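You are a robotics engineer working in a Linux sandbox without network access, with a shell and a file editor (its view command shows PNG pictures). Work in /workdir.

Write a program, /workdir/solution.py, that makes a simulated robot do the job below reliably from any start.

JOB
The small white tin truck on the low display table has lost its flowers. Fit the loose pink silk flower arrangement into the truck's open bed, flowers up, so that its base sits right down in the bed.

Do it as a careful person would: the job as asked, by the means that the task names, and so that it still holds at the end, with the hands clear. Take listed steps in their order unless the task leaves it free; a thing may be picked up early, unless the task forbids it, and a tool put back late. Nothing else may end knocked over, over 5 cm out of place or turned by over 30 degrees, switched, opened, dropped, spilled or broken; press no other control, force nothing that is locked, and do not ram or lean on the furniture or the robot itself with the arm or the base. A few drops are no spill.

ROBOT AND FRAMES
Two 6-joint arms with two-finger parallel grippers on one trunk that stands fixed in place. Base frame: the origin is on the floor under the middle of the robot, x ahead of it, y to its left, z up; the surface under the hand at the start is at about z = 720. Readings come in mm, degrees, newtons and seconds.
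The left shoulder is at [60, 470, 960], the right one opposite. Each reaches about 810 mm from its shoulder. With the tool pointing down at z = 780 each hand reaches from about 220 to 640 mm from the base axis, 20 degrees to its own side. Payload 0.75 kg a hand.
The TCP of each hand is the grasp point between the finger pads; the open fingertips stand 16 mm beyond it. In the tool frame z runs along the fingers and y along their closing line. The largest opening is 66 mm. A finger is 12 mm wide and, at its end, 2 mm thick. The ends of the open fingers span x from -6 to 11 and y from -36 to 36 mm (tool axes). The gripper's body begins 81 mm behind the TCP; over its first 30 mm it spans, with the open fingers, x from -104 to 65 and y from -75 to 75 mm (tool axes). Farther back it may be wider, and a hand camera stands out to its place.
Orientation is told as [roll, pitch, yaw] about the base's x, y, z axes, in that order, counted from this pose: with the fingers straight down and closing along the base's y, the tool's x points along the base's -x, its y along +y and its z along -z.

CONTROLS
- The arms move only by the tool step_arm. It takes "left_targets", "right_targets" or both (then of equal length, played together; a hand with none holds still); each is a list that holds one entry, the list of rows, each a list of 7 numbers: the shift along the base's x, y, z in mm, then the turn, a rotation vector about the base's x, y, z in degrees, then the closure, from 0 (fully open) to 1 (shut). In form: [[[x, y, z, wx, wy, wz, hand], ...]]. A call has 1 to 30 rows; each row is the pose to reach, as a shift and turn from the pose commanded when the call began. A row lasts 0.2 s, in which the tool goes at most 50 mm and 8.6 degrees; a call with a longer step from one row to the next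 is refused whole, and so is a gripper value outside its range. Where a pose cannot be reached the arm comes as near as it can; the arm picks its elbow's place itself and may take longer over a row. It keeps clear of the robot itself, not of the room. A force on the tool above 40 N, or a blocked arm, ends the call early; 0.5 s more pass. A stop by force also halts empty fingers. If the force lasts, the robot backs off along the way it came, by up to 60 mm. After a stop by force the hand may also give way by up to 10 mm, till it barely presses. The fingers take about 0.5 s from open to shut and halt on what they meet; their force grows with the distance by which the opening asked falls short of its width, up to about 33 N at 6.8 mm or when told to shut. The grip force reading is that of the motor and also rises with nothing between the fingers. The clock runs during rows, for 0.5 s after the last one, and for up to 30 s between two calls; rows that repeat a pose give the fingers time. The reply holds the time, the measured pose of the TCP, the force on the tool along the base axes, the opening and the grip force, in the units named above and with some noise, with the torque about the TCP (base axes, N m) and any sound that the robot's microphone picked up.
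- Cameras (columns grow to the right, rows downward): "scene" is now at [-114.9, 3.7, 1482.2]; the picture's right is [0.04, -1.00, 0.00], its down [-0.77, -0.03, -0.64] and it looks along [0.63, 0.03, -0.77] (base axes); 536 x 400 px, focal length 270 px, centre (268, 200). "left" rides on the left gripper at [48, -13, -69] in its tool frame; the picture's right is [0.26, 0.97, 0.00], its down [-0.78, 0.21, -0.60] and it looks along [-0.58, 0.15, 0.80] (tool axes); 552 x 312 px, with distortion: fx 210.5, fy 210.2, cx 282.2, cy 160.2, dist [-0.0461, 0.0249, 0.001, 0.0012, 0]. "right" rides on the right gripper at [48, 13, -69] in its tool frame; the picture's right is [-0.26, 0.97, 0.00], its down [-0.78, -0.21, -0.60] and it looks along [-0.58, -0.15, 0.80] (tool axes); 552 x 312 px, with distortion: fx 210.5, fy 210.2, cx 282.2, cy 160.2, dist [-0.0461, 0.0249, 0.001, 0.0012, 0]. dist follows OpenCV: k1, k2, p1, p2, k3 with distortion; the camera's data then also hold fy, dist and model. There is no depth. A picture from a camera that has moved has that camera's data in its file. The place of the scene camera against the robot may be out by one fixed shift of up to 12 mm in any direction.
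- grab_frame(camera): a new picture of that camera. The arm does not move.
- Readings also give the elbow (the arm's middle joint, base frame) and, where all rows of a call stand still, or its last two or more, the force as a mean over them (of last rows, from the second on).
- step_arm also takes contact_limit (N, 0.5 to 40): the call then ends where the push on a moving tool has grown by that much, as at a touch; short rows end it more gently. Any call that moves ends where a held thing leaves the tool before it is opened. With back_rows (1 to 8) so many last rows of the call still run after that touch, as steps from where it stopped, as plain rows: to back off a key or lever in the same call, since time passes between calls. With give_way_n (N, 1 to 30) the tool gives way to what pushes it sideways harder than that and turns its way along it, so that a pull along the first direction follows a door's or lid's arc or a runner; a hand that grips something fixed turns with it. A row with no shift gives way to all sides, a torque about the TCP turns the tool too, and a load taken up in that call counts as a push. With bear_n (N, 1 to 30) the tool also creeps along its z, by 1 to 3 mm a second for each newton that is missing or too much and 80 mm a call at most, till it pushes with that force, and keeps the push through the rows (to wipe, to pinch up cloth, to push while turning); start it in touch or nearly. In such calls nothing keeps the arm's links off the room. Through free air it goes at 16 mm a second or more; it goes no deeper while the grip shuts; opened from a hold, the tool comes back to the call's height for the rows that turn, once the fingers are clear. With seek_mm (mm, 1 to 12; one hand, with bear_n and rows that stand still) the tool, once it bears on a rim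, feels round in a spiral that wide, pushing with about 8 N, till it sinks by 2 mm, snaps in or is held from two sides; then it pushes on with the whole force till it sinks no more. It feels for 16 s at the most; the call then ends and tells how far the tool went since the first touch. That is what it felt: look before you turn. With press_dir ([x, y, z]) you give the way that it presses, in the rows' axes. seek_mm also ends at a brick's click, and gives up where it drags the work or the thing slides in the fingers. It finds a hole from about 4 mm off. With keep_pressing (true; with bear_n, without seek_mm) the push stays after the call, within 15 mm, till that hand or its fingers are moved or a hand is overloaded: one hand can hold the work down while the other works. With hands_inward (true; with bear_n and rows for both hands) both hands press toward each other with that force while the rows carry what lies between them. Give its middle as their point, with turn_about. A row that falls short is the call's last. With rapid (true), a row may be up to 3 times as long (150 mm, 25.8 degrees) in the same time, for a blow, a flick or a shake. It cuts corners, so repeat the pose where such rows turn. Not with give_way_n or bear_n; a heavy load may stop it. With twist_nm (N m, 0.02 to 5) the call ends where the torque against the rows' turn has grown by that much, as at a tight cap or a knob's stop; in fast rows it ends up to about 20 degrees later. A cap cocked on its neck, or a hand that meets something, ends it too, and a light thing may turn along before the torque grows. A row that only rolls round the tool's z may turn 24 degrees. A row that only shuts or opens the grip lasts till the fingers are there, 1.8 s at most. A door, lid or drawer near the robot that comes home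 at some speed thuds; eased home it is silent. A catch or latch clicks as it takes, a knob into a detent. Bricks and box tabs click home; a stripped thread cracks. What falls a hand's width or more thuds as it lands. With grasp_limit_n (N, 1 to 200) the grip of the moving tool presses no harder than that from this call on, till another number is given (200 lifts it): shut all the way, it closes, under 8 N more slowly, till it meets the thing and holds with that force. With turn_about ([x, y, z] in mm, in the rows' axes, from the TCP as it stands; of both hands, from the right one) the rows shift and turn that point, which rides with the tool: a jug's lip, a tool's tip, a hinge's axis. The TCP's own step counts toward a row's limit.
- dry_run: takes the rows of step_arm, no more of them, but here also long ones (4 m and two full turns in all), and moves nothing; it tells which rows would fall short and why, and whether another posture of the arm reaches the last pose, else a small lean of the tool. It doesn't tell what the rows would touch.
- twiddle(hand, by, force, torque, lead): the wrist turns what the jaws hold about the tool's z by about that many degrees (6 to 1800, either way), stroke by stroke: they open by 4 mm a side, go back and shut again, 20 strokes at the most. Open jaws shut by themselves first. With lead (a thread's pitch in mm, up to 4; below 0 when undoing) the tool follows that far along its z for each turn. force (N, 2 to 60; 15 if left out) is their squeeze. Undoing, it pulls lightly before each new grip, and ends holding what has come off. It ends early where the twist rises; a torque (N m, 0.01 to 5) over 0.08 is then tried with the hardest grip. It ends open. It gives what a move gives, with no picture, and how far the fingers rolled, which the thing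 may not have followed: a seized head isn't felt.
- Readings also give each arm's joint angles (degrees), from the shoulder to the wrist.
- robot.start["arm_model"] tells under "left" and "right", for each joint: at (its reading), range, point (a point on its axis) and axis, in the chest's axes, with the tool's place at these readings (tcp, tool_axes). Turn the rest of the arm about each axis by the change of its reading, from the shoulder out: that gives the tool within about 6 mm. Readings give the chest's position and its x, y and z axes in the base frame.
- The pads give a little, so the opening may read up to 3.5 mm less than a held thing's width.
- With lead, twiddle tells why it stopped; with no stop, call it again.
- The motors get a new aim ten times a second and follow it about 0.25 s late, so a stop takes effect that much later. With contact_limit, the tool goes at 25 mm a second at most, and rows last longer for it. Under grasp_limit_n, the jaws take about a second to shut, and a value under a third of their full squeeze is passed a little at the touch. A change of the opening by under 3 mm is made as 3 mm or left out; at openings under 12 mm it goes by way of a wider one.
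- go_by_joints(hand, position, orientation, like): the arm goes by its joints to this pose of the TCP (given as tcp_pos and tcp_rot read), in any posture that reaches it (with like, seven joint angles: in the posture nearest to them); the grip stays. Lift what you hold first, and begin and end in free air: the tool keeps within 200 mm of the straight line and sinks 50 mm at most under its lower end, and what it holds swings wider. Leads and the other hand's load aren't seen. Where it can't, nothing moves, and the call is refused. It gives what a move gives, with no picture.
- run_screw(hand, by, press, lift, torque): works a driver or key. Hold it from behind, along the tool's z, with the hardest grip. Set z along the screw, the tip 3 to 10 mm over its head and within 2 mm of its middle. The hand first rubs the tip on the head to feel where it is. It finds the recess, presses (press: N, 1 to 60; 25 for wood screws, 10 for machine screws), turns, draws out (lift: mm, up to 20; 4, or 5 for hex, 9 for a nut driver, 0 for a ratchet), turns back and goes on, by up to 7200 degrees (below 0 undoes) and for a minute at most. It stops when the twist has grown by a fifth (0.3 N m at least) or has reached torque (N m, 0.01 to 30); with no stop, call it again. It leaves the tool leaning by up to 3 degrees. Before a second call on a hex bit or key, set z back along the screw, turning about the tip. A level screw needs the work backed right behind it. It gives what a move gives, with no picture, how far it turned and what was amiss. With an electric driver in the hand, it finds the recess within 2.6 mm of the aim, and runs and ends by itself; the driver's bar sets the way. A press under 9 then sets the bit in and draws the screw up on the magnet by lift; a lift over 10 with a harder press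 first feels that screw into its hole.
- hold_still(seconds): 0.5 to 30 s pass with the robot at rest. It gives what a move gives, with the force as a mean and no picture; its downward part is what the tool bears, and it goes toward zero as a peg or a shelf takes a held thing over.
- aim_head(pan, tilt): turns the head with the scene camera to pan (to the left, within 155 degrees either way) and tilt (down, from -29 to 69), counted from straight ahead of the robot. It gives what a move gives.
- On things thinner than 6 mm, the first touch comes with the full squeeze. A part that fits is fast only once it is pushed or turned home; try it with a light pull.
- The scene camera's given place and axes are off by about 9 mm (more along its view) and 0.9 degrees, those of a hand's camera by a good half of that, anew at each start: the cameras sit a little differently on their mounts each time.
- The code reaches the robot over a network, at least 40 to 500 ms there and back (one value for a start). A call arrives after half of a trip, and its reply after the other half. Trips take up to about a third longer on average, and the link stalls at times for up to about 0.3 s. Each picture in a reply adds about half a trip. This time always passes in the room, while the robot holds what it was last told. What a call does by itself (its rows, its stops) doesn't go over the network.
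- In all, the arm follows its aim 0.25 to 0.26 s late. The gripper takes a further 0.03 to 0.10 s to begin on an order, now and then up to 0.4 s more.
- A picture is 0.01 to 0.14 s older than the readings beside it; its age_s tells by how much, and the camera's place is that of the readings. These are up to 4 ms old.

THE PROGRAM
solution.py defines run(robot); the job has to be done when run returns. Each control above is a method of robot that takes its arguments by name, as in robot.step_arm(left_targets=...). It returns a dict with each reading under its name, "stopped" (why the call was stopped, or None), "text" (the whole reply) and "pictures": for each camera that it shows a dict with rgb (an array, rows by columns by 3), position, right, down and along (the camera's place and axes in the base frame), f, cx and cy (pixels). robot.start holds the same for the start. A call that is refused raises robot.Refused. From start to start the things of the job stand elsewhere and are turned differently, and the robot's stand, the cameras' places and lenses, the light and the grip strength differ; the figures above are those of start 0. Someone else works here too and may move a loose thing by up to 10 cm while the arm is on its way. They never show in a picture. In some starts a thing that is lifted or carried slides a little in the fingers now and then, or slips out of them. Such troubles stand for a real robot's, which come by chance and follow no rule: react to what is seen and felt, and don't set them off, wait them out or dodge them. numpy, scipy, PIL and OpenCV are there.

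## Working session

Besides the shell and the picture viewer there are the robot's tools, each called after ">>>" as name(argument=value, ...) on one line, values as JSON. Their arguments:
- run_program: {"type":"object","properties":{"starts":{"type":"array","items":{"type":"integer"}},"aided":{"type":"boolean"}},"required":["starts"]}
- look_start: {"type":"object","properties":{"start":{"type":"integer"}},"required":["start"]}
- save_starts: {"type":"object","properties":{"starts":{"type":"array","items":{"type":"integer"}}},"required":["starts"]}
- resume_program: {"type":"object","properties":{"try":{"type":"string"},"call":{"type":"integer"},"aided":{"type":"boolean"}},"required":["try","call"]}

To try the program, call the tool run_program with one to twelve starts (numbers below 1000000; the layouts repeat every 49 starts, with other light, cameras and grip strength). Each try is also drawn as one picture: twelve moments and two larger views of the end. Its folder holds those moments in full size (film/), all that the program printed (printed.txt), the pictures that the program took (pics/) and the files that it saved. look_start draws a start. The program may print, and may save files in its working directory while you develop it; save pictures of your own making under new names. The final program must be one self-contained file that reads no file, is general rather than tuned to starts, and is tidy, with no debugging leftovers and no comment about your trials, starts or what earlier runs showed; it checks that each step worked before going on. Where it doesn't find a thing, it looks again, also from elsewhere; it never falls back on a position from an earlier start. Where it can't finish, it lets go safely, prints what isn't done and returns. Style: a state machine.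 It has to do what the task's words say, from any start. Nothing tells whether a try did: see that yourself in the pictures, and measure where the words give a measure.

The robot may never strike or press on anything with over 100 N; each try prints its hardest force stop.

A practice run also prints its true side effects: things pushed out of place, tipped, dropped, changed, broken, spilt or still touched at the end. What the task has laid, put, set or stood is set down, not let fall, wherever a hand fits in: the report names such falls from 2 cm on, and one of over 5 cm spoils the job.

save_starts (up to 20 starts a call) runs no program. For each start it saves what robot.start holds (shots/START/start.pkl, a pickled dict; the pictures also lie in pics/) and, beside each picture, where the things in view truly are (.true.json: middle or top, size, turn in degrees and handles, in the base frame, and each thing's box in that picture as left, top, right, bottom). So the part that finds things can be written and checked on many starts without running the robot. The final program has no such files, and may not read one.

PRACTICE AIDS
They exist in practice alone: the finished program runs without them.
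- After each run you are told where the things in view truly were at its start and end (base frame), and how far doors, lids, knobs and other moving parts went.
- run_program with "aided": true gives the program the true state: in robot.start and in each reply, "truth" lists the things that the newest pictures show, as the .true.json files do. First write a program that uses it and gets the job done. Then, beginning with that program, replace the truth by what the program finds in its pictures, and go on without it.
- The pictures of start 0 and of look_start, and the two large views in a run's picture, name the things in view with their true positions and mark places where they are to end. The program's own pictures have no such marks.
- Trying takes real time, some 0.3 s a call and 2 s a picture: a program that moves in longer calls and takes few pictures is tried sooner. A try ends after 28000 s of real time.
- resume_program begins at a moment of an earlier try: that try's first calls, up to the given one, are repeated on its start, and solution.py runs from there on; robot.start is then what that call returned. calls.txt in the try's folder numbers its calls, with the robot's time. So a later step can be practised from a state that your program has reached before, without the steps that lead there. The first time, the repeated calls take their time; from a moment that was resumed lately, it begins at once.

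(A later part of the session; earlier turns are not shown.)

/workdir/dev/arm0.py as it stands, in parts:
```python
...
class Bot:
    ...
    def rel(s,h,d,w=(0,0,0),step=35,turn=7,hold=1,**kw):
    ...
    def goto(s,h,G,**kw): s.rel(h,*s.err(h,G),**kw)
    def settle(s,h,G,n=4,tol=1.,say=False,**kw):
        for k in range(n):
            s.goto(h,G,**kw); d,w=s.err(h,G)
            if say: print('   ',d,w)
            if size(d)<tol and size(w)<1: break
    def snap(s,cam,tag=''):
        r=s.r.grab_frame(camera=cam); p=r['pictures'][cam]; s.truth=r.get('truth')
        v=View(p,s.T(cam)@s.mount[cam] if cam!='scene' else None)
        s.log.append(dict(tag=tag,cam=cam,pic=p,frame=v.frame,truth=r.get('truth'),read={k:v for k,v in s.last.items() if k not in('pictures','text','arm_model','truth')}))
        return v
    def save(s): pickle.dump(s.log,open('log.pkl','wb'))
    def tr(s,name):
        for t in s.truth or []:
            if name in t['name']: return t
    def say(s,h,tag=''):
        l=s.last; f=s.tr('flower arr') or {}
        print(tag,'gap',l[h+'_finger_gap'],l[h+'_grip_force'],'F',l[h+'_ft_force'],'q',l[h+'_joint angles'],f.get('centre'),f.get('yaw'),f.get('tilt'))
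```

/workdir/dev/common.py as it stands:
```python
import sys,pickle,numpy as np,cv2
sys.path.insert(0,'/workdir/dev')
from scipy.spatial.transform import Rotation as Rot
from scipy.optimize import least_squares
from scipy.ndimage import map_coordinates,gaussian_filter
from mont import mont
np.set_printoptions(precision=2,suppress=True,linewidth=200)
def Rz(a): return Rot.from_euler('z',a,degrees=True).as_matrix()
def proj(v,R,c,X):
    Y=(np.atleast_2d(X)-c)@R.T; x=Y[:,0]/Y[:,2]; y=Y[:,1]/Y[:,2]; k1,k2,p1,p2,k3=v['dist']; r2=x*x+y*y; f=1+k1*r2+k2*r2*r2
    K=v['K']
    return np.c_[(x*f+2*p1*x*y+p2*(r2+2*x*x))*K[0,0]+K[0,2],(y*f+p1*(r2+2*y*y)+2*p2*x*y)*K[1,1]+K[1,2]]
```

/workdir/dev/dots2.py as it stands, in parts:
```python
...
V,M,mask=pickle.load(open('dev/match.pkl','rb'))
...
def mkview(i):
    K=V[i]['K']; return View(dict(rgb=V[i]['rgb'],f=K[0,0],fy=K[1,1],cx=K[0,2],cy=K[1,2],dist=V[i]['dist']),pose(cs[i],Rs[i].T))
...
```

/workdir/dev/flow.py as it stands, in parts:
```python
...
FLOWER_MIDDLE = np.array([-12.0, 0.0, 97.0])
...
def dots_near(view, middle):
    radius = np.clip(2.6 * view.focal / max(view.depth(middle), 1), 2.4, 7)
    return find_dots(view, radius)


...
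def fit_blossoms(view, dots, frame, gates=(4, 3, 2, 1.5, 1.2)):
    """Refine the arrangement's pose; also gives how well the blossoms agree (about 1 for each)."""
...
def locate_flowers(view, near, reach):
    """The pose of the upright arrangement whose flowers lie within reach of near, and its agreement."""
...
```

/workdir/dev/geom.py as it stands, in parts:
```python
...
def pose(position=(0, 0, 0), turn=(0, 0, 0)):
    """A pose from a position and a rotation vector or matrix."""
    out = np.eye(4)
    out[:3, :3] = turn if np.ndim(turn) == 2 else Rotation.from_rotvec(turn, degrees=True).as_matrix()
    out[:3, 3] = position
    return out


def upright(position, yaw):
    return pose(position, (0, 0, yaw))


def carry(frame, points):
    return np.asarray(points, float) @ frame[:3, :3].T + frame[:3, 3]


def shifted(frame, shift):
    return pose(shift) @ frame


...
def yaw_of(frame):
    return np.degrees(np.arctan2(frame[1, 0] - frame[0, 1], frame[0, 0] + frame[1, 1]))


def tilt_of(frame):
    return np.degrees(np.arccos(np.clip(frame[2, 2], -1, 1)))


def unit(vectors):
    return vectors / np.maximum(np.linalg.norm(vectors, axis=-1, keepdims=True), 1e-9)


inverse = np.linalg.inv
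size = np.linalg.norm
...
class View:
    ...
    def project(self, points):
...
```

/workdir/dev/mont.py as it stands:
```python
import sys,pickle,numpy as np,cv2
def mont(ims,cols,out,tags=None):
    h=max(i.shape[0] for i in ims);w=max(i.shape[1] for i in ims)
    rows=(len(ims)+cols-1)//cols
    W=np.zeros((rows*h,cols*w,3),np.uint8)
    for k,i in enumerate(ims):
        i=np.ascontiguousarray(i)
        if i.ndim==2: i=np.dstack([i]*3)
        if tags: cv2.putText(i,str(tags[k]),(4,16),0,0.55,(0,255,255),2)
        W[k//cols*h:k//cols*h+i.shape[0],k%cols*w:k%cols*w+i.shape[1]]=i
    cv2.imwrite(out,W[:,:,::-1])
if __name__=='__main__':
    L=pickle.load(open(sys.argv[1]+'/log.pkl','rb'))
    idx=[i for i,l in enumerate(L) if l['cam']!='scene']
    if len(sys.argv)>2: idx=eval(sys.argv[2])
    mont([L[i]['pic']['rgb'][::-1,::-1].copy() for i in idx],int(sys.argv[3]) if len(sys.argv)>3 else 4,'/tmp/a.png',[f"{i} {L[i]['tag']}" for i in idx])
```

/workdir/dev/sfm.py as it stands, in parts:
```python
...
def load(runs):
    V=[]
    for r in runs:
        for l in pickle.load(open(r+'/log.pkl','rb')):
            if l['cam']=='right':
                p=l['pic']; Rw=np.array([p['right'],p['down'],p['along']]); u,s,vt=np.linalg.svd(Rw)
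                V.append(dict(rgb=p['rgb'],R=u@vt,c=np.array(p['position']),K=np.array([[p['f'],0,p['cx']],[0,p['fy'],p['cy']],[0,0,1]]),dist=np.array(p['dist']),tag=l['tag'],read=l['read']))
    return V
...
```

>>> run_program(starts=[4], aided=true)

```text
start 4: the program ran to its end; ended at 47 s after 37 calls; force stops 0; side effects: none; picture: runs/009_start4/film.png
truly, at the start (base frame, mm): small silk flower arrangement middle [412.0, -213.0, 793.0], turned -19.0 degrees; third top-shelf truck bed top [467.0, 50.0, 751.0], turned 0.0 degrees; third top-shelf truck rear wheels middle [458.0, 50.0, 747.0], turned to 0.0 degrees (shut 0.0, open 360.0); small tin truck middle [555.0, 50.0, 804.0], turned 0.0 degrees; boxwood sprig middle [747.0, -227.0, 740.0], turned 0.0 degrees
truly, at the end (base frame, mm): small silk flower arrangement middle [412.0, -222.0, 793.0], turned -16.0 degrees; third top-shelf truck bed top [467.0, 50.0, 751.0], turned 0.0 degrees; small tin truck middle [555.0, 50.0, 804.0], turned 0.0 degrees; boxwood sprig middle [747.0, -227.0, 740.0], turned 0.0 degrees; third top-shelf truck front wheels middle [645.0, 50.0, 747.0], turned to 0.0 degrees (shut 0.0, open 360.0)
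truly, parts that move: third top-shelf truck rear wheels turns from 0 (shut) to 360 (open) degrees: 0 at the start, 0 to 0 on the way, 0 at the end; third top-shelf truck front wheels turns from 0 (shut) to 360 (open) degrees: 0 at the start, 0 to 0 on the way, 0 at the end
fit 7.1 [ 418.  -223.1  725.4] -13.9 4.6 in tool [ 26.3 -10.9 214.2] [ 1.4  3.6 -5.2]
    [ 0.9 -1.   0.1] [-0.2  0.   0.1]
    [ 1.1 -0.9  0.5] [-0.2  0.  -0. ]
    [0.7 0.2 1. ] [ 0.   0.1 -0.2]
    [1.4 0.6 1.8] [ 0.2 -0.2 -0.2]
fit 6.9 [ 415.5 -221.9  725.4] -13.6 4.5 in tool [ 23.8 -13.6 188.1] [ 0.4 -0.3 -0.1]
    [-0.1  1.3 -1.5] [ 0.3 -0.4 -0. ]
    [-2.6 -0.3 -0.7] [-0.1  0.2 -0.1]
    [-0.8 -1.1  1. ] [-0.   0.1  0. ]
    [ 0.2 -0.5  2.6] [ 0.  -0.  -0.1]
fit 5.9 [ 415.2 -220.1  725.1] -13.4 4.4 in tool [ 24.2 -10.5 167.7] [-0.2  0.  -0.2]
    [0.7 1.4 2.4] [ 0.5 -0.3  0.2]
    [1.1 0.4 2.2] [ 0.1 -0.5  0.4]
    [ 0.9 -0.1  2.2] [ 0.1 -0.2  0.1]
    [ 0.8 -0.1  2. ] [ 0.1 -0.2 -0.3]
fit 4.8 [ 416.6 -219.6  725.2] -13.2 4.9 in tool [ 24.2  -8.8 167.8] [-0.8  1.   0.2]
    [-1.9 -1.8 -3.3] [-0.1  0.3 -0.3]
    [ 0.  -0.6 -0.3] [-0.   0.1 -0.2]
 gap 33.0 0.1 F [8.7, 7.8, 0.6] q [35.5, 21.0, 0.0, 95.8, -5.1, 61.0, 50.9] [412.0, -213.0, 793.0] -19.0 0
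    [ 0.3 -0.1 -4.4] [-0.3  0.4 -0.1]
    [-0.1  0.6 -3.9] [-0.3  0.5  0.1]
 gap 33.0 0.1 F [-1.4, 0.5, 3.1] q [35.3, 21.0, 0.0, 96.6, -5.1, 59.8, 51.1] [412.0, -213.0, 793.0] -19.0 0
    [0.1 0.1 0.1] [ 0.  -0.1  0.2]
 gap 33.0 0.0 F [-4.0, -2.8, 3.1] q [35.3, 22.2, 0.0, 96.6, -5.1, 59.3, 51.2] [412.0, -213.0, 793.0] -19.0 0
fit 3.9 [ 433.3 -234.3  707.7] 14.6 4.6 in tool [  8.1   4.7 164. ] [ -2.9   0.5 -27.9]
closed gap 9.6 28.2 F [-1.6, -1.0, 5.5] q [35.3, 22.2, 0.0, 96.6, -5.1, 59.2, 51.2] [411.0, -217.0, 794.0] -19.0 1
fit 4.9 [ 409.5 -223.2  725.7] -13.4 3.8 in tool [ 22.7 -10.2 144.8] [ 2.2 -3.  -0.2]
fit 3.2 [ 433.9 -224.   757.9] 177.8 6.9 in tool [  8.5  -9.  145.5] [  3.9 -15.4 168.3]
lift gap 9.3 28.3 F [-2.9, -0.3, -10.5] q [35.3, 20.2, 0.0, 93.1, -4.8, 67.1, 50.5] [405.0, -224.0, 825.0] -18.0 4
fit 0.0 [ 489.9 -170.7  743.6] 152.0 0.0 in tool [ 29.   84.3 162.4] [  -5.4    3.6 -165.3]
wait gap 9.3 28.1 F [0.1, 0.6, -7.8] q [35.2, 20.0, 0.0, 92.8, -4.8, 67.2, 50.4] [407.0, -223.0, 828.0] -18.0 4
end gap 33.3 0.0 F [-1.0, -1.3, -8.8] q [35.2, 19.6, 0.0, 91.8, -4.7, 68.9, 50.4] [412.0, -222.0, 793.0] -16.0 0
```

```bash
cd /workdir; python3 dev/mont.py runs/009_start4 "list(range(3,len(L)))" 3
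```

```text
(no output)
```

View /tmp/a.png

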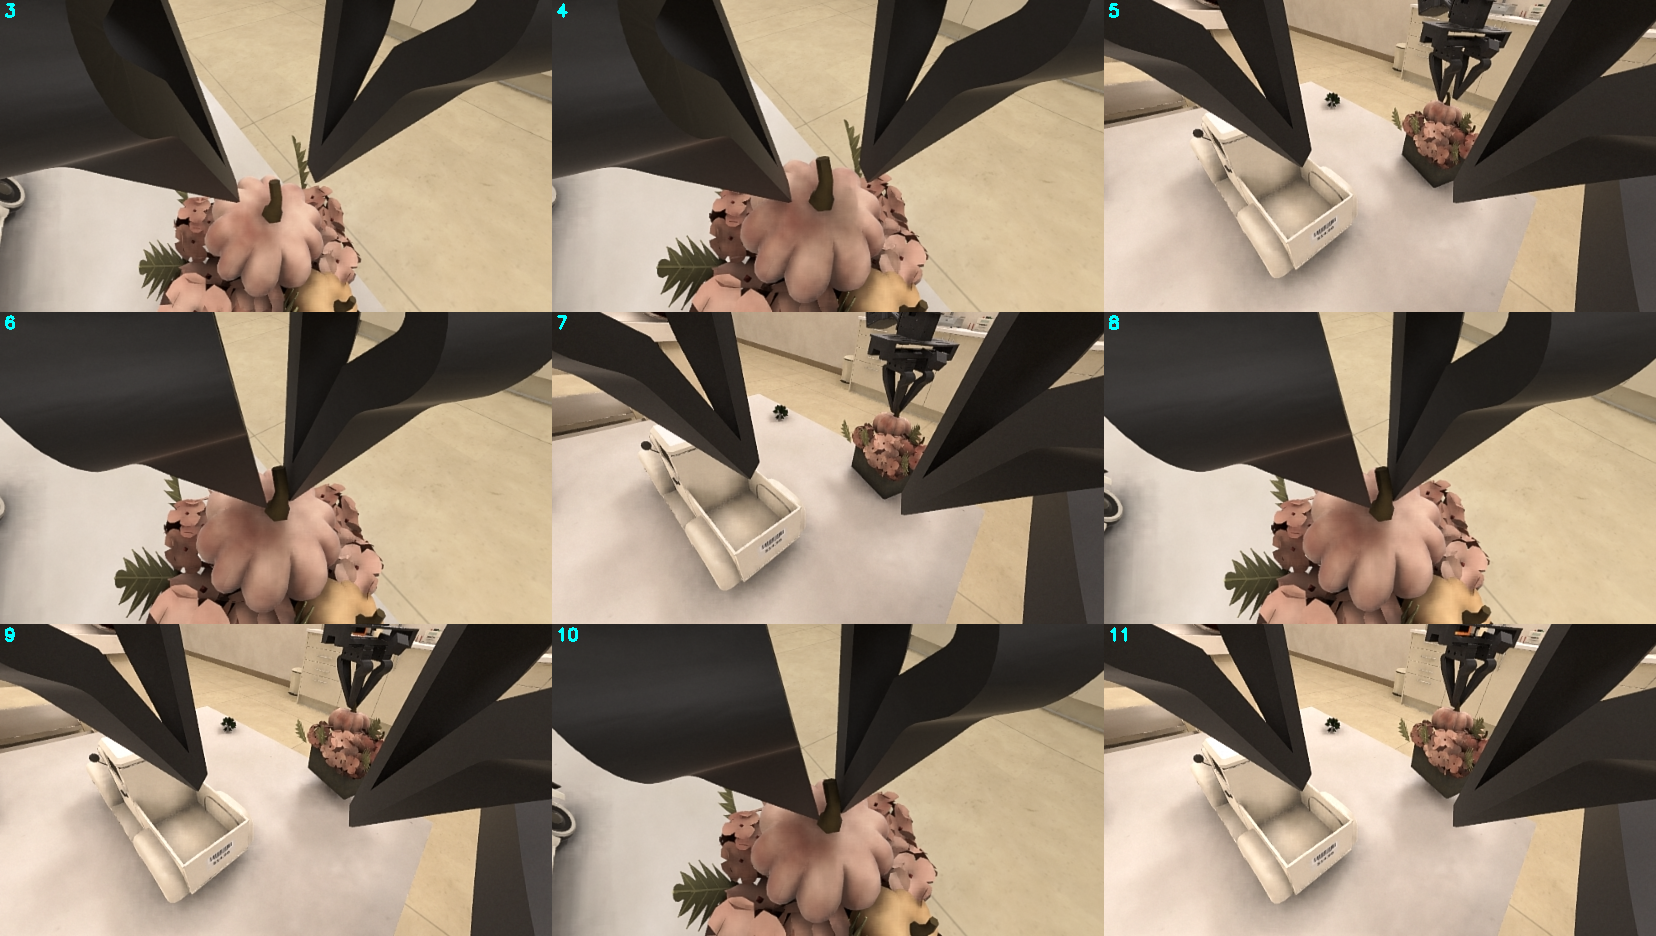

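```bash
cd /workdir; cat > /tmp/v.py <<'E'
import sys; sys.path.insert(0,'dev')
from dots2 import *
Tw=upright([412,-213,720],-19)@pose([-3.5,0,0]); TT=inverse(Tw)@upright([467,50,720],0)
cnt=np.bincount(pi); P=carry(inverse(TT),X); ok=(P[:,0]>-90)&(P[:,0]<260)&(np.abs(P[:,1])<90)&(P[:,2]>-10)&(P[:,2]<170)&(cnt>=3)
P=P[ok]; print(len(P))
# orthographic mosaics: warp views on planes of the truck frame
def plane(i,o,a,b,w,h,k=4):
    v=mkview(i); u,t=np.meshgrid(np.arange(w*k)/k,np.arange(h*k)/k)
    Q=np.array(o)+u[...,None]*a+t[...,None]*b; q=v.project(carry(TT,Q)).astype(np.float32)
    im=cv2.remap(V[i]['rgb'],q,None,cv2.INTER_CUBIC); im=(255*(im/255.)**1.6).astype(np.uint8)
    for x in range(0,w,20): cv2.line(im,(x*k,0),(x*k,h*k),(0,90,255)); cv2.putText(im,str(int((np.array(o)+x*np.array(a))@np.abs(a))),(x*k+2,h*k-4),0,.45,(255,0,0))
    for y in range(0,h,20): cv2.line(im,(0,y*k),(w*k,y*k),(0,90,255)); cv2.putText(im,str(int((np.array(o)+y*np.array(b))@np.abs(b))),(2,y*k+12),0,.45,(255,0,0))
    return im
ims=[plane(i,[-80,-42,160],[1,0,0],[0,0,-1],330,170,3) for i in (93,103)]
ims+=[plane(i,[-80,80,82],[1,0,0],[0,-1,0],330,160,3) for i in (93,97)]
mont(ims,2,'/tmp/a.png')
E
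python3 /tmp/v.py
```

```text
592
```

View /tmp/a.png

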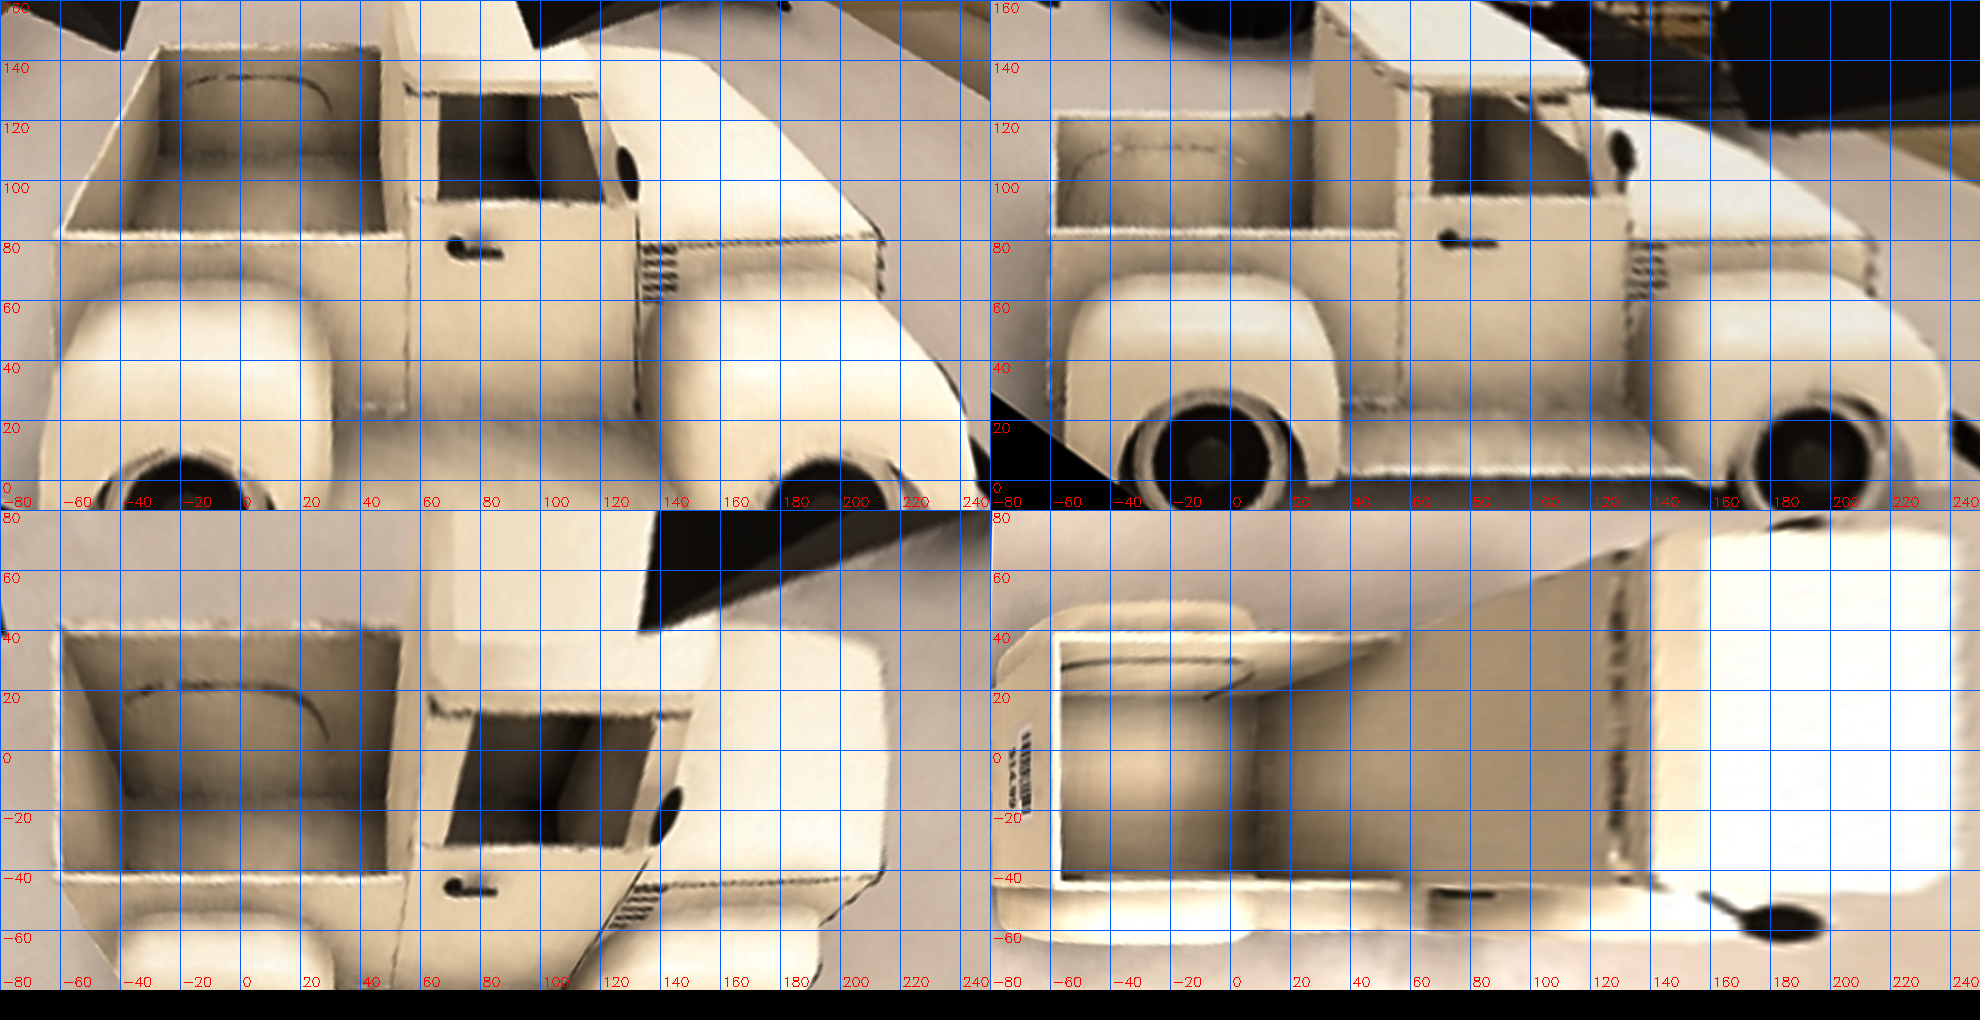

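```bash
cd /workdir; cat > dev/reach.py <<'E'
from common import *
from geom import *
import json
DOWN = np.diag([-1.0, 1.0, -1.0])
def tool_pose(p,az,lean,roll=0):
    return pose(p,(0,0,az))@pose(turn=(0,-lean,0))@pose(turn=DOWN)@pose(turn=(0,0,roll))
def ik(h,T):
    m=np.diag([1,-1. if h=='left' else 1,1]); R=m@T[:3,:3]@m; w=m@T[:3,3]-199.7*R[:,2]-[60,-470,960]
    L1,L2=305.9,300; d=size(w)
    if d>L1+L2-.1: return None,d
    q1=np.degrees(np.arctan2(w[1],w[0])); g=np.degrees(np.arccos((L1*L1+L2*L2-d*d)/2/L1/L2)); e=np.degrees(np.arcsin(w[2]/d)+np.arccos((L1*L1+d*d-L2*L2)/2/L1/d))
    q2=78.77-e; q4=191.23-g
    M=Rot.from_euler('ZY',[q1,q2+q4-90],degrees=True).as_matrix().T@R@Rot.from_euler('y',-90,degrees=True).as_matrix()
    return np.r_[q1,q2,q4,Rot.from_matrix(M).as_euler('XYX',degrees=True)],d
def layout(s):
    T={}
    for c in ['left','right','scene']:
        for t in json.load(open(f'shots/{s}/pics/000_{c}.true.json'))['things']: T[t['name']]=t
    f=T['small silk flower arrangement'];b=T['third top-shelf truck bed']
    return upright([*f['centre'][:2],720],f['yaw'])@pose([-3.5,0,0]),upright([*b['top'][:2],720],b['yaw'])
if __name__=='__main__':
  for s in range(49):
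    F,B=layout(s); best=[]
    for h in ['right','left']:
      for lean in range(0,61,5):
        for az in range(-180,180,10):
            G=tool_pose([18,-10,141],az,lean); ok=True; mg=1e9;Q=[]
            for T in (B@pose([0,0,105])@G,F@G,F@pose([0,0,105])@G):
                q,d=ik(h,T)
                if d>588 or q[2]>165 or not 15<q[4]<118 or abs(q[5])>163 or abs(q[3])>163 or q[1]>65: ok=False;break
                Q.append(q)
            if ok: best.append((lean,h,az,Q))
    if best:
        l=min(b[0] for b in best); print(s,round(yaw_of(F)),B[:2,3],'lean',l,[(b[1][0],b[2]) for b in best if b[0]==l],'pick q',[b for b in best if b[0]==l][0][3][1].round(0))
    else: print(s,round(yaw_of(F)),B[:2,3],'none')
E
python3 dev/reach.py 2>&1 | cut -c1-170
```

```text
0 -180 [467.  50.] lean 45 [('r', 10)] pick q [  42.   45.   69.   23.  104. -150.]
1 159 [417.  50.] lean 25 [('r', 30), ('r', 40)] pick q [  40.   28.   92.   13.   81. -154.]
2 4 [517. 100.] lean 45 [('l', -90), ('l', -80), ('l', -70), ('l', -60), ('l', -50)] pick q [ 59.  55.  51.  33.  37. -47.]
3 -166 [467.  50.] lean 35 [('r', 70)] pick q [ 59.  29.  95. -14.  88. 160.]
4 -19 [467.  50.] lean 35 [('r', 30), ('r', 70)] pick q [ 41.  13. 123. -53.  21.  77.]
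5 -101 [467. 100.] lean 35 [('l', 30)] pick q [ 57.  50.  56.  12.  40. -20.]
6 -66 [517.  50.] lean 45 [('r', 30), ('r', 40), ('r', 50), ('r', 60)] pick q [ 49.  41.  79. -50.  67. 109.]
7 -54 [517.   0.] lean 35 [('r', 20), ('r', 30), ('r', 40), ('r', 50), ('r', 60)] pick q [ 48.  17. 116. -46.  52. 113.]
8 -91 [417.  50.] lean 25 [('r', 30), ('r', 40), ('r', 50), ('r', 60), ('r', 70)] pick q [ 56.  28.  93. -23.  72. 126.]
9 21 [517.  50.] lean 45 [('r', 40), ('r', 50), ('r', 60)] pick q [ 29.  25. 109.  75.  23. -97.]
10 -144 [467.   0.] lean 25 [('r', 40), ('r', 50), ('r', 60), ('r', 70), ('r', 80)] pick q [ 53.  26.  97. -10.  80. 161.]
11 -72 [467. 100.] lean 15 [('l', -20), ('l', -10), ('l', 0), ('l', 10), ('l', 20)] pick q [ 66.  46.  57.   7.  63. -29.]
12 108 [467. 100.] lean 45 [('r', 40), ('r', 50), ('r', 60)] pick q [  33.   41.   78.   40.   85. -127.]
13 -92 [467.  50.] lean 35 [('r', 30), ('r', 40), ('r', 50), ('r', 60), ('r', 70)] pick q [ 67.  21. 109. -28.  75. 142.]
14 -158 [467.   0.] lean 25 [('r', 40), ('r', 50), ('r', 60), ('r', 70), ('r', 80)] pick q [ 42.  33.  84.  -8.  87. 162.]
15 -151 [417.  50.] lean 25 [('r', 40), ('r', 50), ('r', 60), ('r', 70)] pick q [ 50.  36.  79.  -8.  89. 163.]
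16 20 [467. 100.] lean 30 [('l', -100), ('l', -90), ('l', -80), ('l', -70)] pick q [ 63.  49.  57.  12.  46. -23.]
17 173 [517.   0.] none
18 -82 [417.  50.] lean 25 [('r', 30), ('r', 40), ('r', 50), ('r', 60), ('r', 70)] pick q [ 58.  25.  98. -25.  68. 122.]
19 -128 [517. 100.] lean 35 [('l', 20)] pick q [ 55.  51.  55.  33.  57. -67.]
20 40 [467. 100.] lean 35 [('l', -120), ('l', -110), ('l', -100)] pick q [ 65.  52.  53.  13.  42. -22.]
21 -20 [467.  50.] lean 35 [('r', 30), ('r', 40), ('r', 50), ('r', 60), ('r', 70)] pick q [ 43.  26. 101. -40.  29.  64.]
22 -9 [467.  50.] lean 35 [('r', 30), ('r', 40), ('r', 70)] pick q [ 49.  19. 112. -44.  23.  66.]
23 24 [467. 100.] lean 25 [('l', -100), ('l', -90), ('l', -80), ('l', -70), ('l', -60)] pick q [ 58.  48.  57.   9.  52. -22.]
24 -66 [517.  50.] lean 45 [('r', 30), ('r', 40), ('r', 50), ('r', 60)] pick q [ 55.  29. 100. -52.  64. 121.]
25 -31 [417.  50.] lean 25 [('r', 30), ('r', 40), ('r', 50), ('r', 60), ('r', 70)] pick q [ 49.  12. 119. -33.  37.  75.]
26 163 [467.   0.] lean 25 [('r', 20), ('r', 80)] pick q [  27.   37.   77.   10.   89. -158.]
27 15 [467. 100.] lean 35 [('l', -100), ('l', -90), ('l', -80), ('l', -70), ('l', -60)] pick q [ 60.  50.  56.  20.  43. -36.]
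28 -163 [417.  50.] lean 25 [('r', 70)] pick q [ 59.  27.  95. -12.  81. 156.]
29 91 [467. 100.] lean 25 [('l', -110)] pick q [ 68.  46.  60. -22.  59.  58.]
30 -39 [467.  50.] lean 35 [('r', 30), ('r', 40), ('r', 50), ('r', 60), ('r', 70)] pick q [ 47.  28.  97. -44.  43.  86.]
31 112 [467.  50.] lean 35 [('r', 30), ('r', 40), ('r', 50), ('r', 60)] pick q [  31.   37.   80.   33.   79. -123.]
32 36 [517. 100.] lean 40 [('l', -100), ('l', -90), ('l', -80)] pick q [ 53.  51.  55.  13.  34. -19.]
33 154 [467.  50.] lean 35 [('r', 30), ('r', 40), ('r', 50)] pick q [  44.   35.   84.   22.   89. -146.]
34 71 [467.   0.] lean 25 [('r', 20), ('r', 30), ('r', 40), ('r', 50), ('r', 60), ('r', 70), ('r', 80)] pick q [ 29.  10. 123.  35.  40. -87.]
35 45 [417.   0.] lean 15 [('r', 20), ('r', 30), ('r', 40), ('r', 50), ('r', 60), ('r', 70), ('r', 80)] pick q [ 32.  11. 118.  13.  39. -42.]
36 97 [467.  50.] lean 35 [('r', 30), ('r', 40), ('r', 50), ('r', 60), ('r', 70)] pick q [  23.   34.   87.   36.   73. -119.]
37 158 [467.  50.] lean 35 [('r', 30)] pick q [  37.   44.   67.   17.  100. -152.]
38 26 [467.  50.] lean 35 [('r', 30), ('r', 40), ('r', 50), ('r', 60), ('r', 70)] pick q [ 28.  16. 118.  49.  21. -70.]
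39 -78 [467.  50.] lean 35 [('r', 30), ('r', 40), ('r', 50), ('r', 60), ('r', 70)] pick q [ 50.  34.  87. -37.  69. 114.]
40 137 [517.  50.] lean 45 [('r', 30)] pick q [  34.   51.   58.   32.  103. -135.]
41 157 [467.  50.] lean 35 [('r', 30), ('r', 40)] pick q [  35.   39.   77.   15.   96. -155.]
42 -145 [467.  50.] lean 35 [('r', 70)] pick q [ 51.  50.  56. -28.  96. 128.]
43 109 [517.  50.] lean 50 [('r', 20)] pick q [  18.   57.   50.   46.   94. -116.]
44 -104 [467.   0.] lean 25 [('r', 20), ('r', 30), ('r', 40), ('r', 50), ('r', 60), ('r', 70), ('r', 80)] pick q [ 51.  16. 114. -18.  70. 145.]
45 -148 [467.  50.] lean 35 [('r', 50), ('r', 60), ('r', 70)] pick q [ 61.  38.  79. -12.  96. 162.]
46 11 [517. 100.] lean 55 [('r', 40), ('r', 50), ('r', 60)] pick q [  29.   22.  122.  131.   24. -147.]
47 51 [260. 401.] lean 0 [('l', -180), ('l', -170), ('l', -160), ('l', -150), ('l', -140), ('l', -130), ('l', -120), ('l', -110), ('l', -100), ('l', -90), ('l', -80), ('l
48 58 [517.  50.] lean 45 [('r', 30), ('r', 40), ('r', 50), ('r', 60)] pick q [  23.   36.   87.   56.   50. -100.]
```

```bash
cd /workdir; cat > dev/e5.py <<'E'
def track(b,h,F,full=False):
    v=b.snap(h); s=0
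    if not full: F2,s=fit_blossoms(v,dots_near(v,carry(F,FLOWER_MIDDLE)),F,(8,6,4,3,2,1.5))
    if s<5: F2,s=locate_flowers(v,carry(F,FLOWER_MIDDLE),110)
    print('fit',round(s,1),F2[:3,3],round(yaw_of(F2),1),round(tilt_of(F2),1)); return F2 if s>5 else F
def aim(b,h,target,az,elev,dist,row=75):
    m=b.mount[h]; ray=m[:3,:3]@unit(np.array([0,(row-160)/210,1.]))
    best=least_squares(lambda x:tool_pose([0,0,0],*x)[:3,:3]@ray-tool_pose([0,0,0],az,90-elev)[:3,2],[az,90-elev-15]).x
    T=tool_pose([0,0,0],*best); T[:3,3]=np.array(target)-dist*T[:3,:3]@ray-T[:3,:3]@m[:3,3]; return T
def run(robot):
    b=Bot(robot); h='right'; o='left'
    f=b.tr('flower arr'); F=upright([*f['centre'][:2],720],f['yaw'])
    B=upright([467,50,720],0)
    b.goto(o,aim(b,o,carry(B,[0,0,83]),-45,40,330))
    for az,lean in ((30,45),(70,45),(50,50)):
        b.goto(h,aim(b,h,carry(F,FLOWER_MIDDLE),yaw_of(F)+az,62,200,80)); F=track(b,h,F,True)
        G=lambda back,up: F@tool_pose([18,-10,133+up],az,lean)@pose([-10.7,0,-12.2])@pose([0,0,-back]) if 0 else F@pose([18,-10,133+up],(0,0,az))@pose([5,0,0])@tool_pose([0,0,0],0,lean)@pose([-10.7,0,-12.2-back])
        for back,up in ((60,40),(40,25)):
            b.settle(h,G(back,up),n=2); F=track(b,h,F)
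        b.grip[h]=.6
        b.settle(h,G(0,20),n=2); b.snap(h)
        for up in (8,0):
            b.settle(h,G(0,up),n=2,step=8,say=up==0)
        b.say(h); b.snap(h)
        b.grip[h]=1; b.rel(h,(0,0,0),hold=4); b.say(h,'closed'); b.snap(h)
        T=b.T(h); hold=inverse(T)@F; b.rel(h,(0,0,50),step=10); b.snap(h); b.say(h,'lift')
        if az==50: break
        b.settle(h,T,n=1,step=10); b.grip[h]=0.5; b.rel(h,(0,0,0),hold=4); b.rel(h,(0,0,60)); b.grip[h]=0; b.say(h,'end')
    b.rel(h,(0,0,70),step=15)
    b.goto(h,B@pose([-20,0,120])@inverse(hold),step=15,turn=4); b.snap(h); b.say(h,'over')
    for az,el,d in ((-45,40,330),(-45,30,300),(-20,30,300),(-70,30,300),(-70,45,300),(-90,35,300),(-45,20,300)):
        b.goto(o,aim(b,o,carry(B,[0,0,83]),az,el,d)); b.snap(o,f'{az} {el} {d}'); b.say(o); 
    b.snap('scene')
    b.goto(h,shifted(T,[0,0,120]),step=15,turn=4); b.snap(h); b.say(h,'back');b.settle(h,T,n=1,step=10); b.grip[h]=0.5; b.rel(h,(0,0,0),hold=4); b.rel(h,(0,0,60))
    b.save()
E
cat dev/geom.py dev/flow.py dev/fing.py dev/arm0.py dev/e5.py > solution.py
```

```text
(no output)
```

>>> run_program(starts=[4], aided=true)

```text
start 4: the program crashed; ended at 16 s after 6 calls; force stops 0; side effects: none; picture: runs/010_start4/film.png
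truly, at the start (base frame, mm): small silk flower arrangement middle [412.0, -213.0, 793.0], turned -19.0 degrees; third top-shelf truck bed top [467.0, 50.0, 751.0], turned 0.0 degrees; third top-shelf truck rear wheels middle [458.0, 50.0, 747.0], turned to 0.0 degrees (shut 0.0, open 360.0); small tin truck middle [555.0, 50.0, 804.0], turned 0.0 degrees; boxwood sprig middle [747.0, -227.0, 740.0], turned 0.0 degrees
truly, at the end (base frame, mm): small silk flower arrangement middle [412.0, -213.0, 793.0], turned -19.0 degrees; third top-shelf truck bed top [467.0, 50.0, 751.0], turned 0.0 degrees; small tin truck middle [555.0, 50.0, 804.0], turned 0.0 degrees; third top-shelf truck front wheels middle [645.0, 50.0, 747.0], turned to 0.0 degrees (shut 0.0, open 360.0); navy ceramic pumpkin middle [578.0, 468.0, 814.0], turned -93.0 degrees; boxwood sprig middle [747.0, -227.0, 740.0], turned 0.0 degrees
truly, parts that move: third top-shelf truck rear wheels turns from 0 (shut) to 360 (open) degrees: 0 at the start, 0 to 0 on the way, 0 at the end; third top-shelf truck front wheels turns from 0 (shut) to 360 (open) degrees: 0 at the start, 0 to 0 on the way, 0 at the end
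fit 11.4 [ 416.8 -217.8  728.6] -13.7 4.6
Traceback (most recent call last):
  File "solution.py", line 325, in run
    b.settle(h,G(back,up),n=2); F=track(b,h,F)
                                  ~~~~~^^^^^^^
  File "solution.py", line 311, in track
    print('fit',round(s,1),F2[:3,3],round(yaw_of(F2),1),round(tilt_of(F2),1)); return F2 if s>5 else F
                           ~~^^^^^^
TypeError: 'NoneType' object is not subscriptable
```

```bash
cd /workdir; python3 dev/mont.py runs/010_start4 "[1,2,4,6,11,13,18,20]+list(range(21,29))" 4
```

```text
Traceback (most recent call last):
  File "/workdir/dev/mont.py", line 13, in <module>
    L=pickle.load(open(sys.argv[1]+'/log.pkl','rb'))
                  ~~~~^^^^^^^^^^^^^^^^^^^^^^^^^^^^^
FileNotFoundError: [Errno 2] No such file or directory: 'runs/010_start4/log.pkl'
```

View /tmp/a.png

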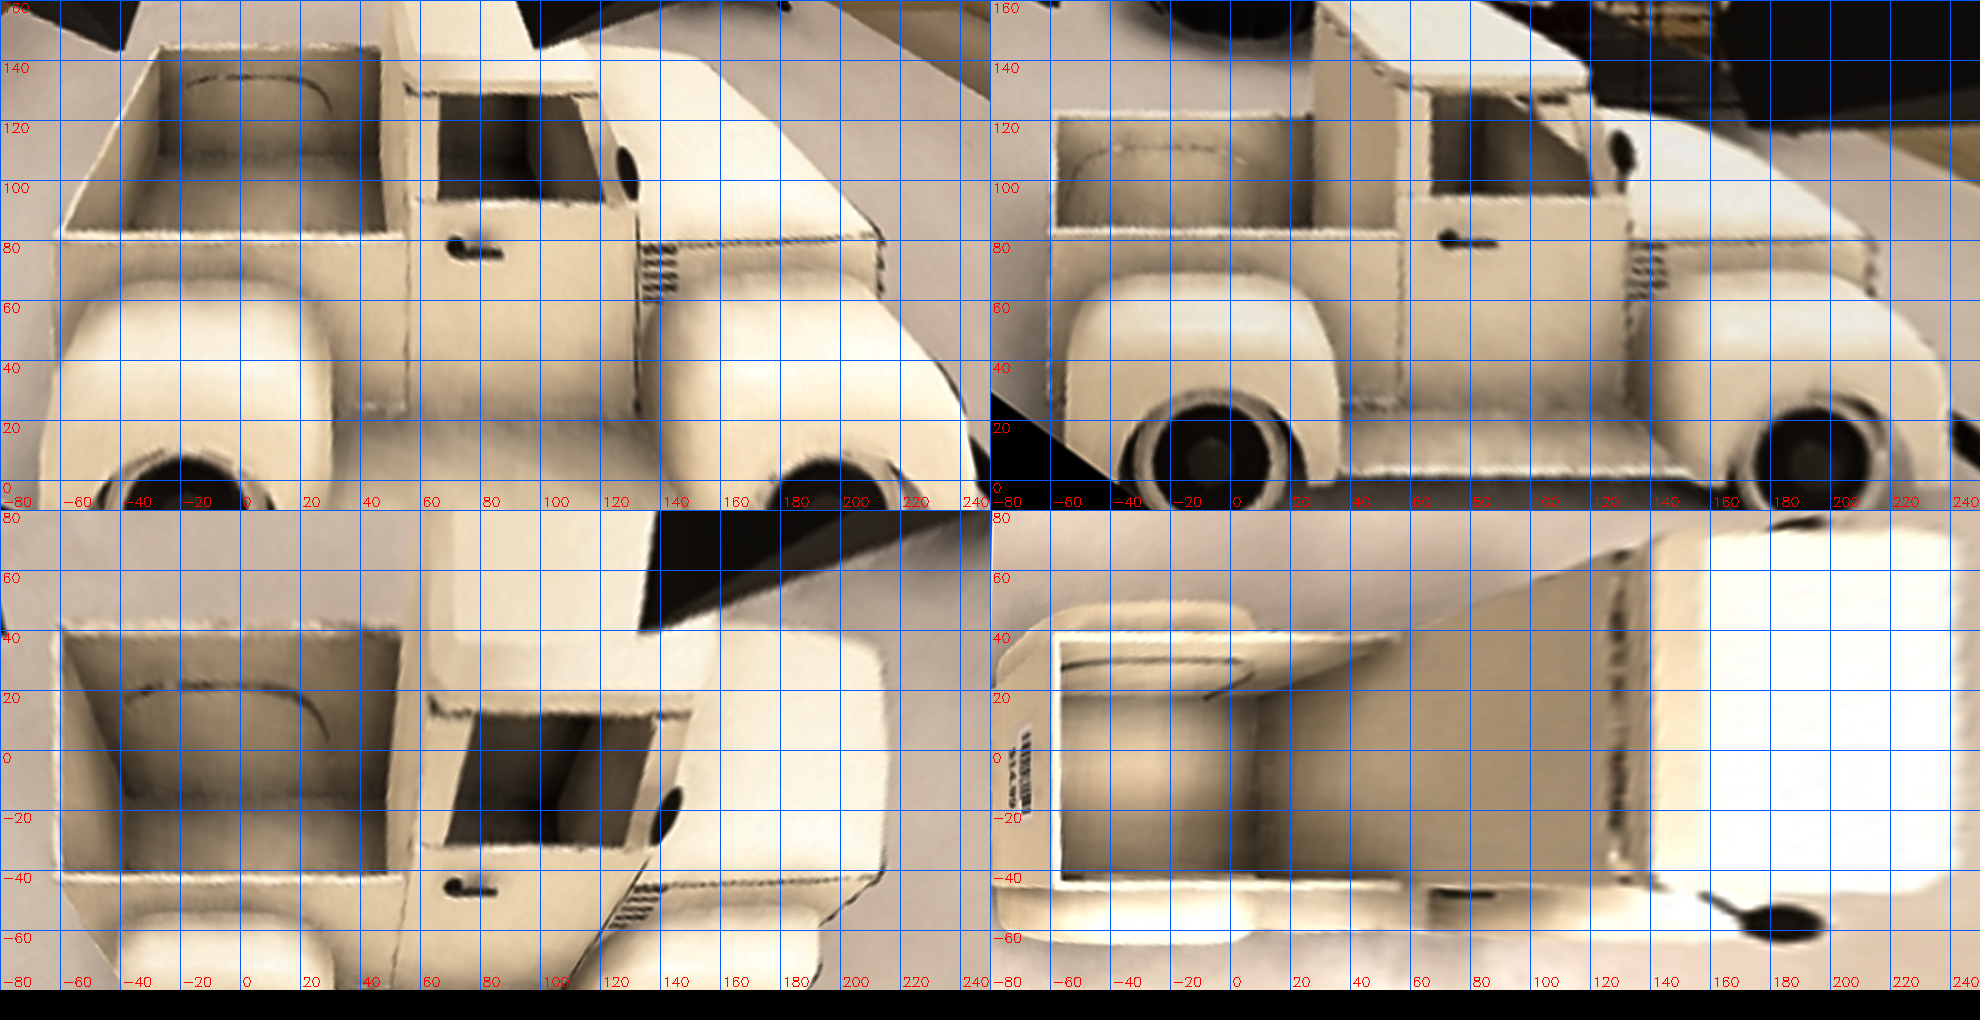

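```bash
cd /workdir; ls runs/010_start4/pics | grep png | tr '\n' ' '; python3 -c "
import sys,glob; sys.path.insert(0,'dev')
from mont import *
f=sorted(glob.glob('runs/010_start4/pics/*right.png'))[1:]
mont([cv2.imread(a)[::-1,::-1,::-1] for a in f]+[cv2.imread(sorted(glob.glob('runs/010_start4/film/*'))[-1])[:,:,::-1]],3,'/tmp/a.png')"
```

```text
000_left.png 000_right.png 000_scene.png 004_right.png 008_right.png 
```

View /tmp/a.png

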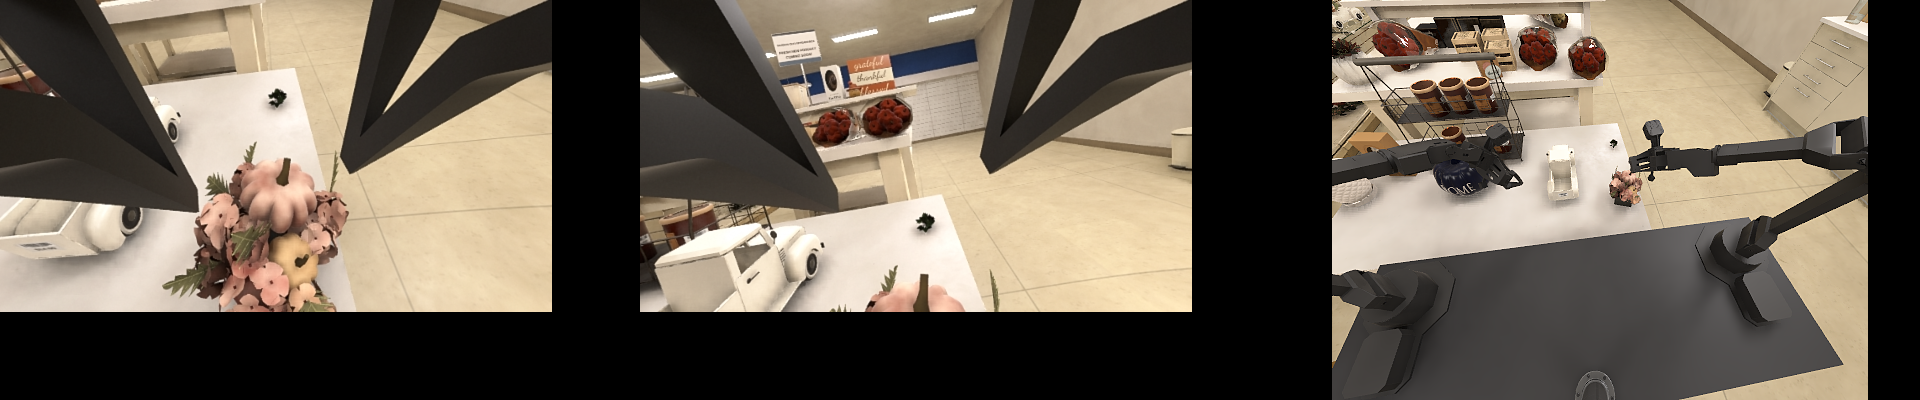

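```bash
cd /workdir; python3 - <<'E'
s=open('dev/e5.py').read()
s=s.replace("""        for back,up in ((60,40),(40,25)):
            b.settle(h,G(back,up),n=2); F=track(b,h,F)
""","""        for back,up in ((105,25),(85,18)):
            b.settle(h,shifted(G(0,up),(F@pose(turn=(0,0,az)))[:3,0]*-back),n=2); F=track(b,h,F)
""").replace("    print('fit'","    if F2 is None: print('nofit'); return F\n    print('fit'")
s=s.replace("b.settle(h,G(0,20),n=2); b.snap(h)","b.settle(h,G(0,15),n=2); b.snap(h)")
open('dev/e5.py','w').write(s)
E
cat dev/geom.py dev/flow.py dev/fing.py dev/arm0.py dev/e5.py > solution.py
```

```text
(no output)
```

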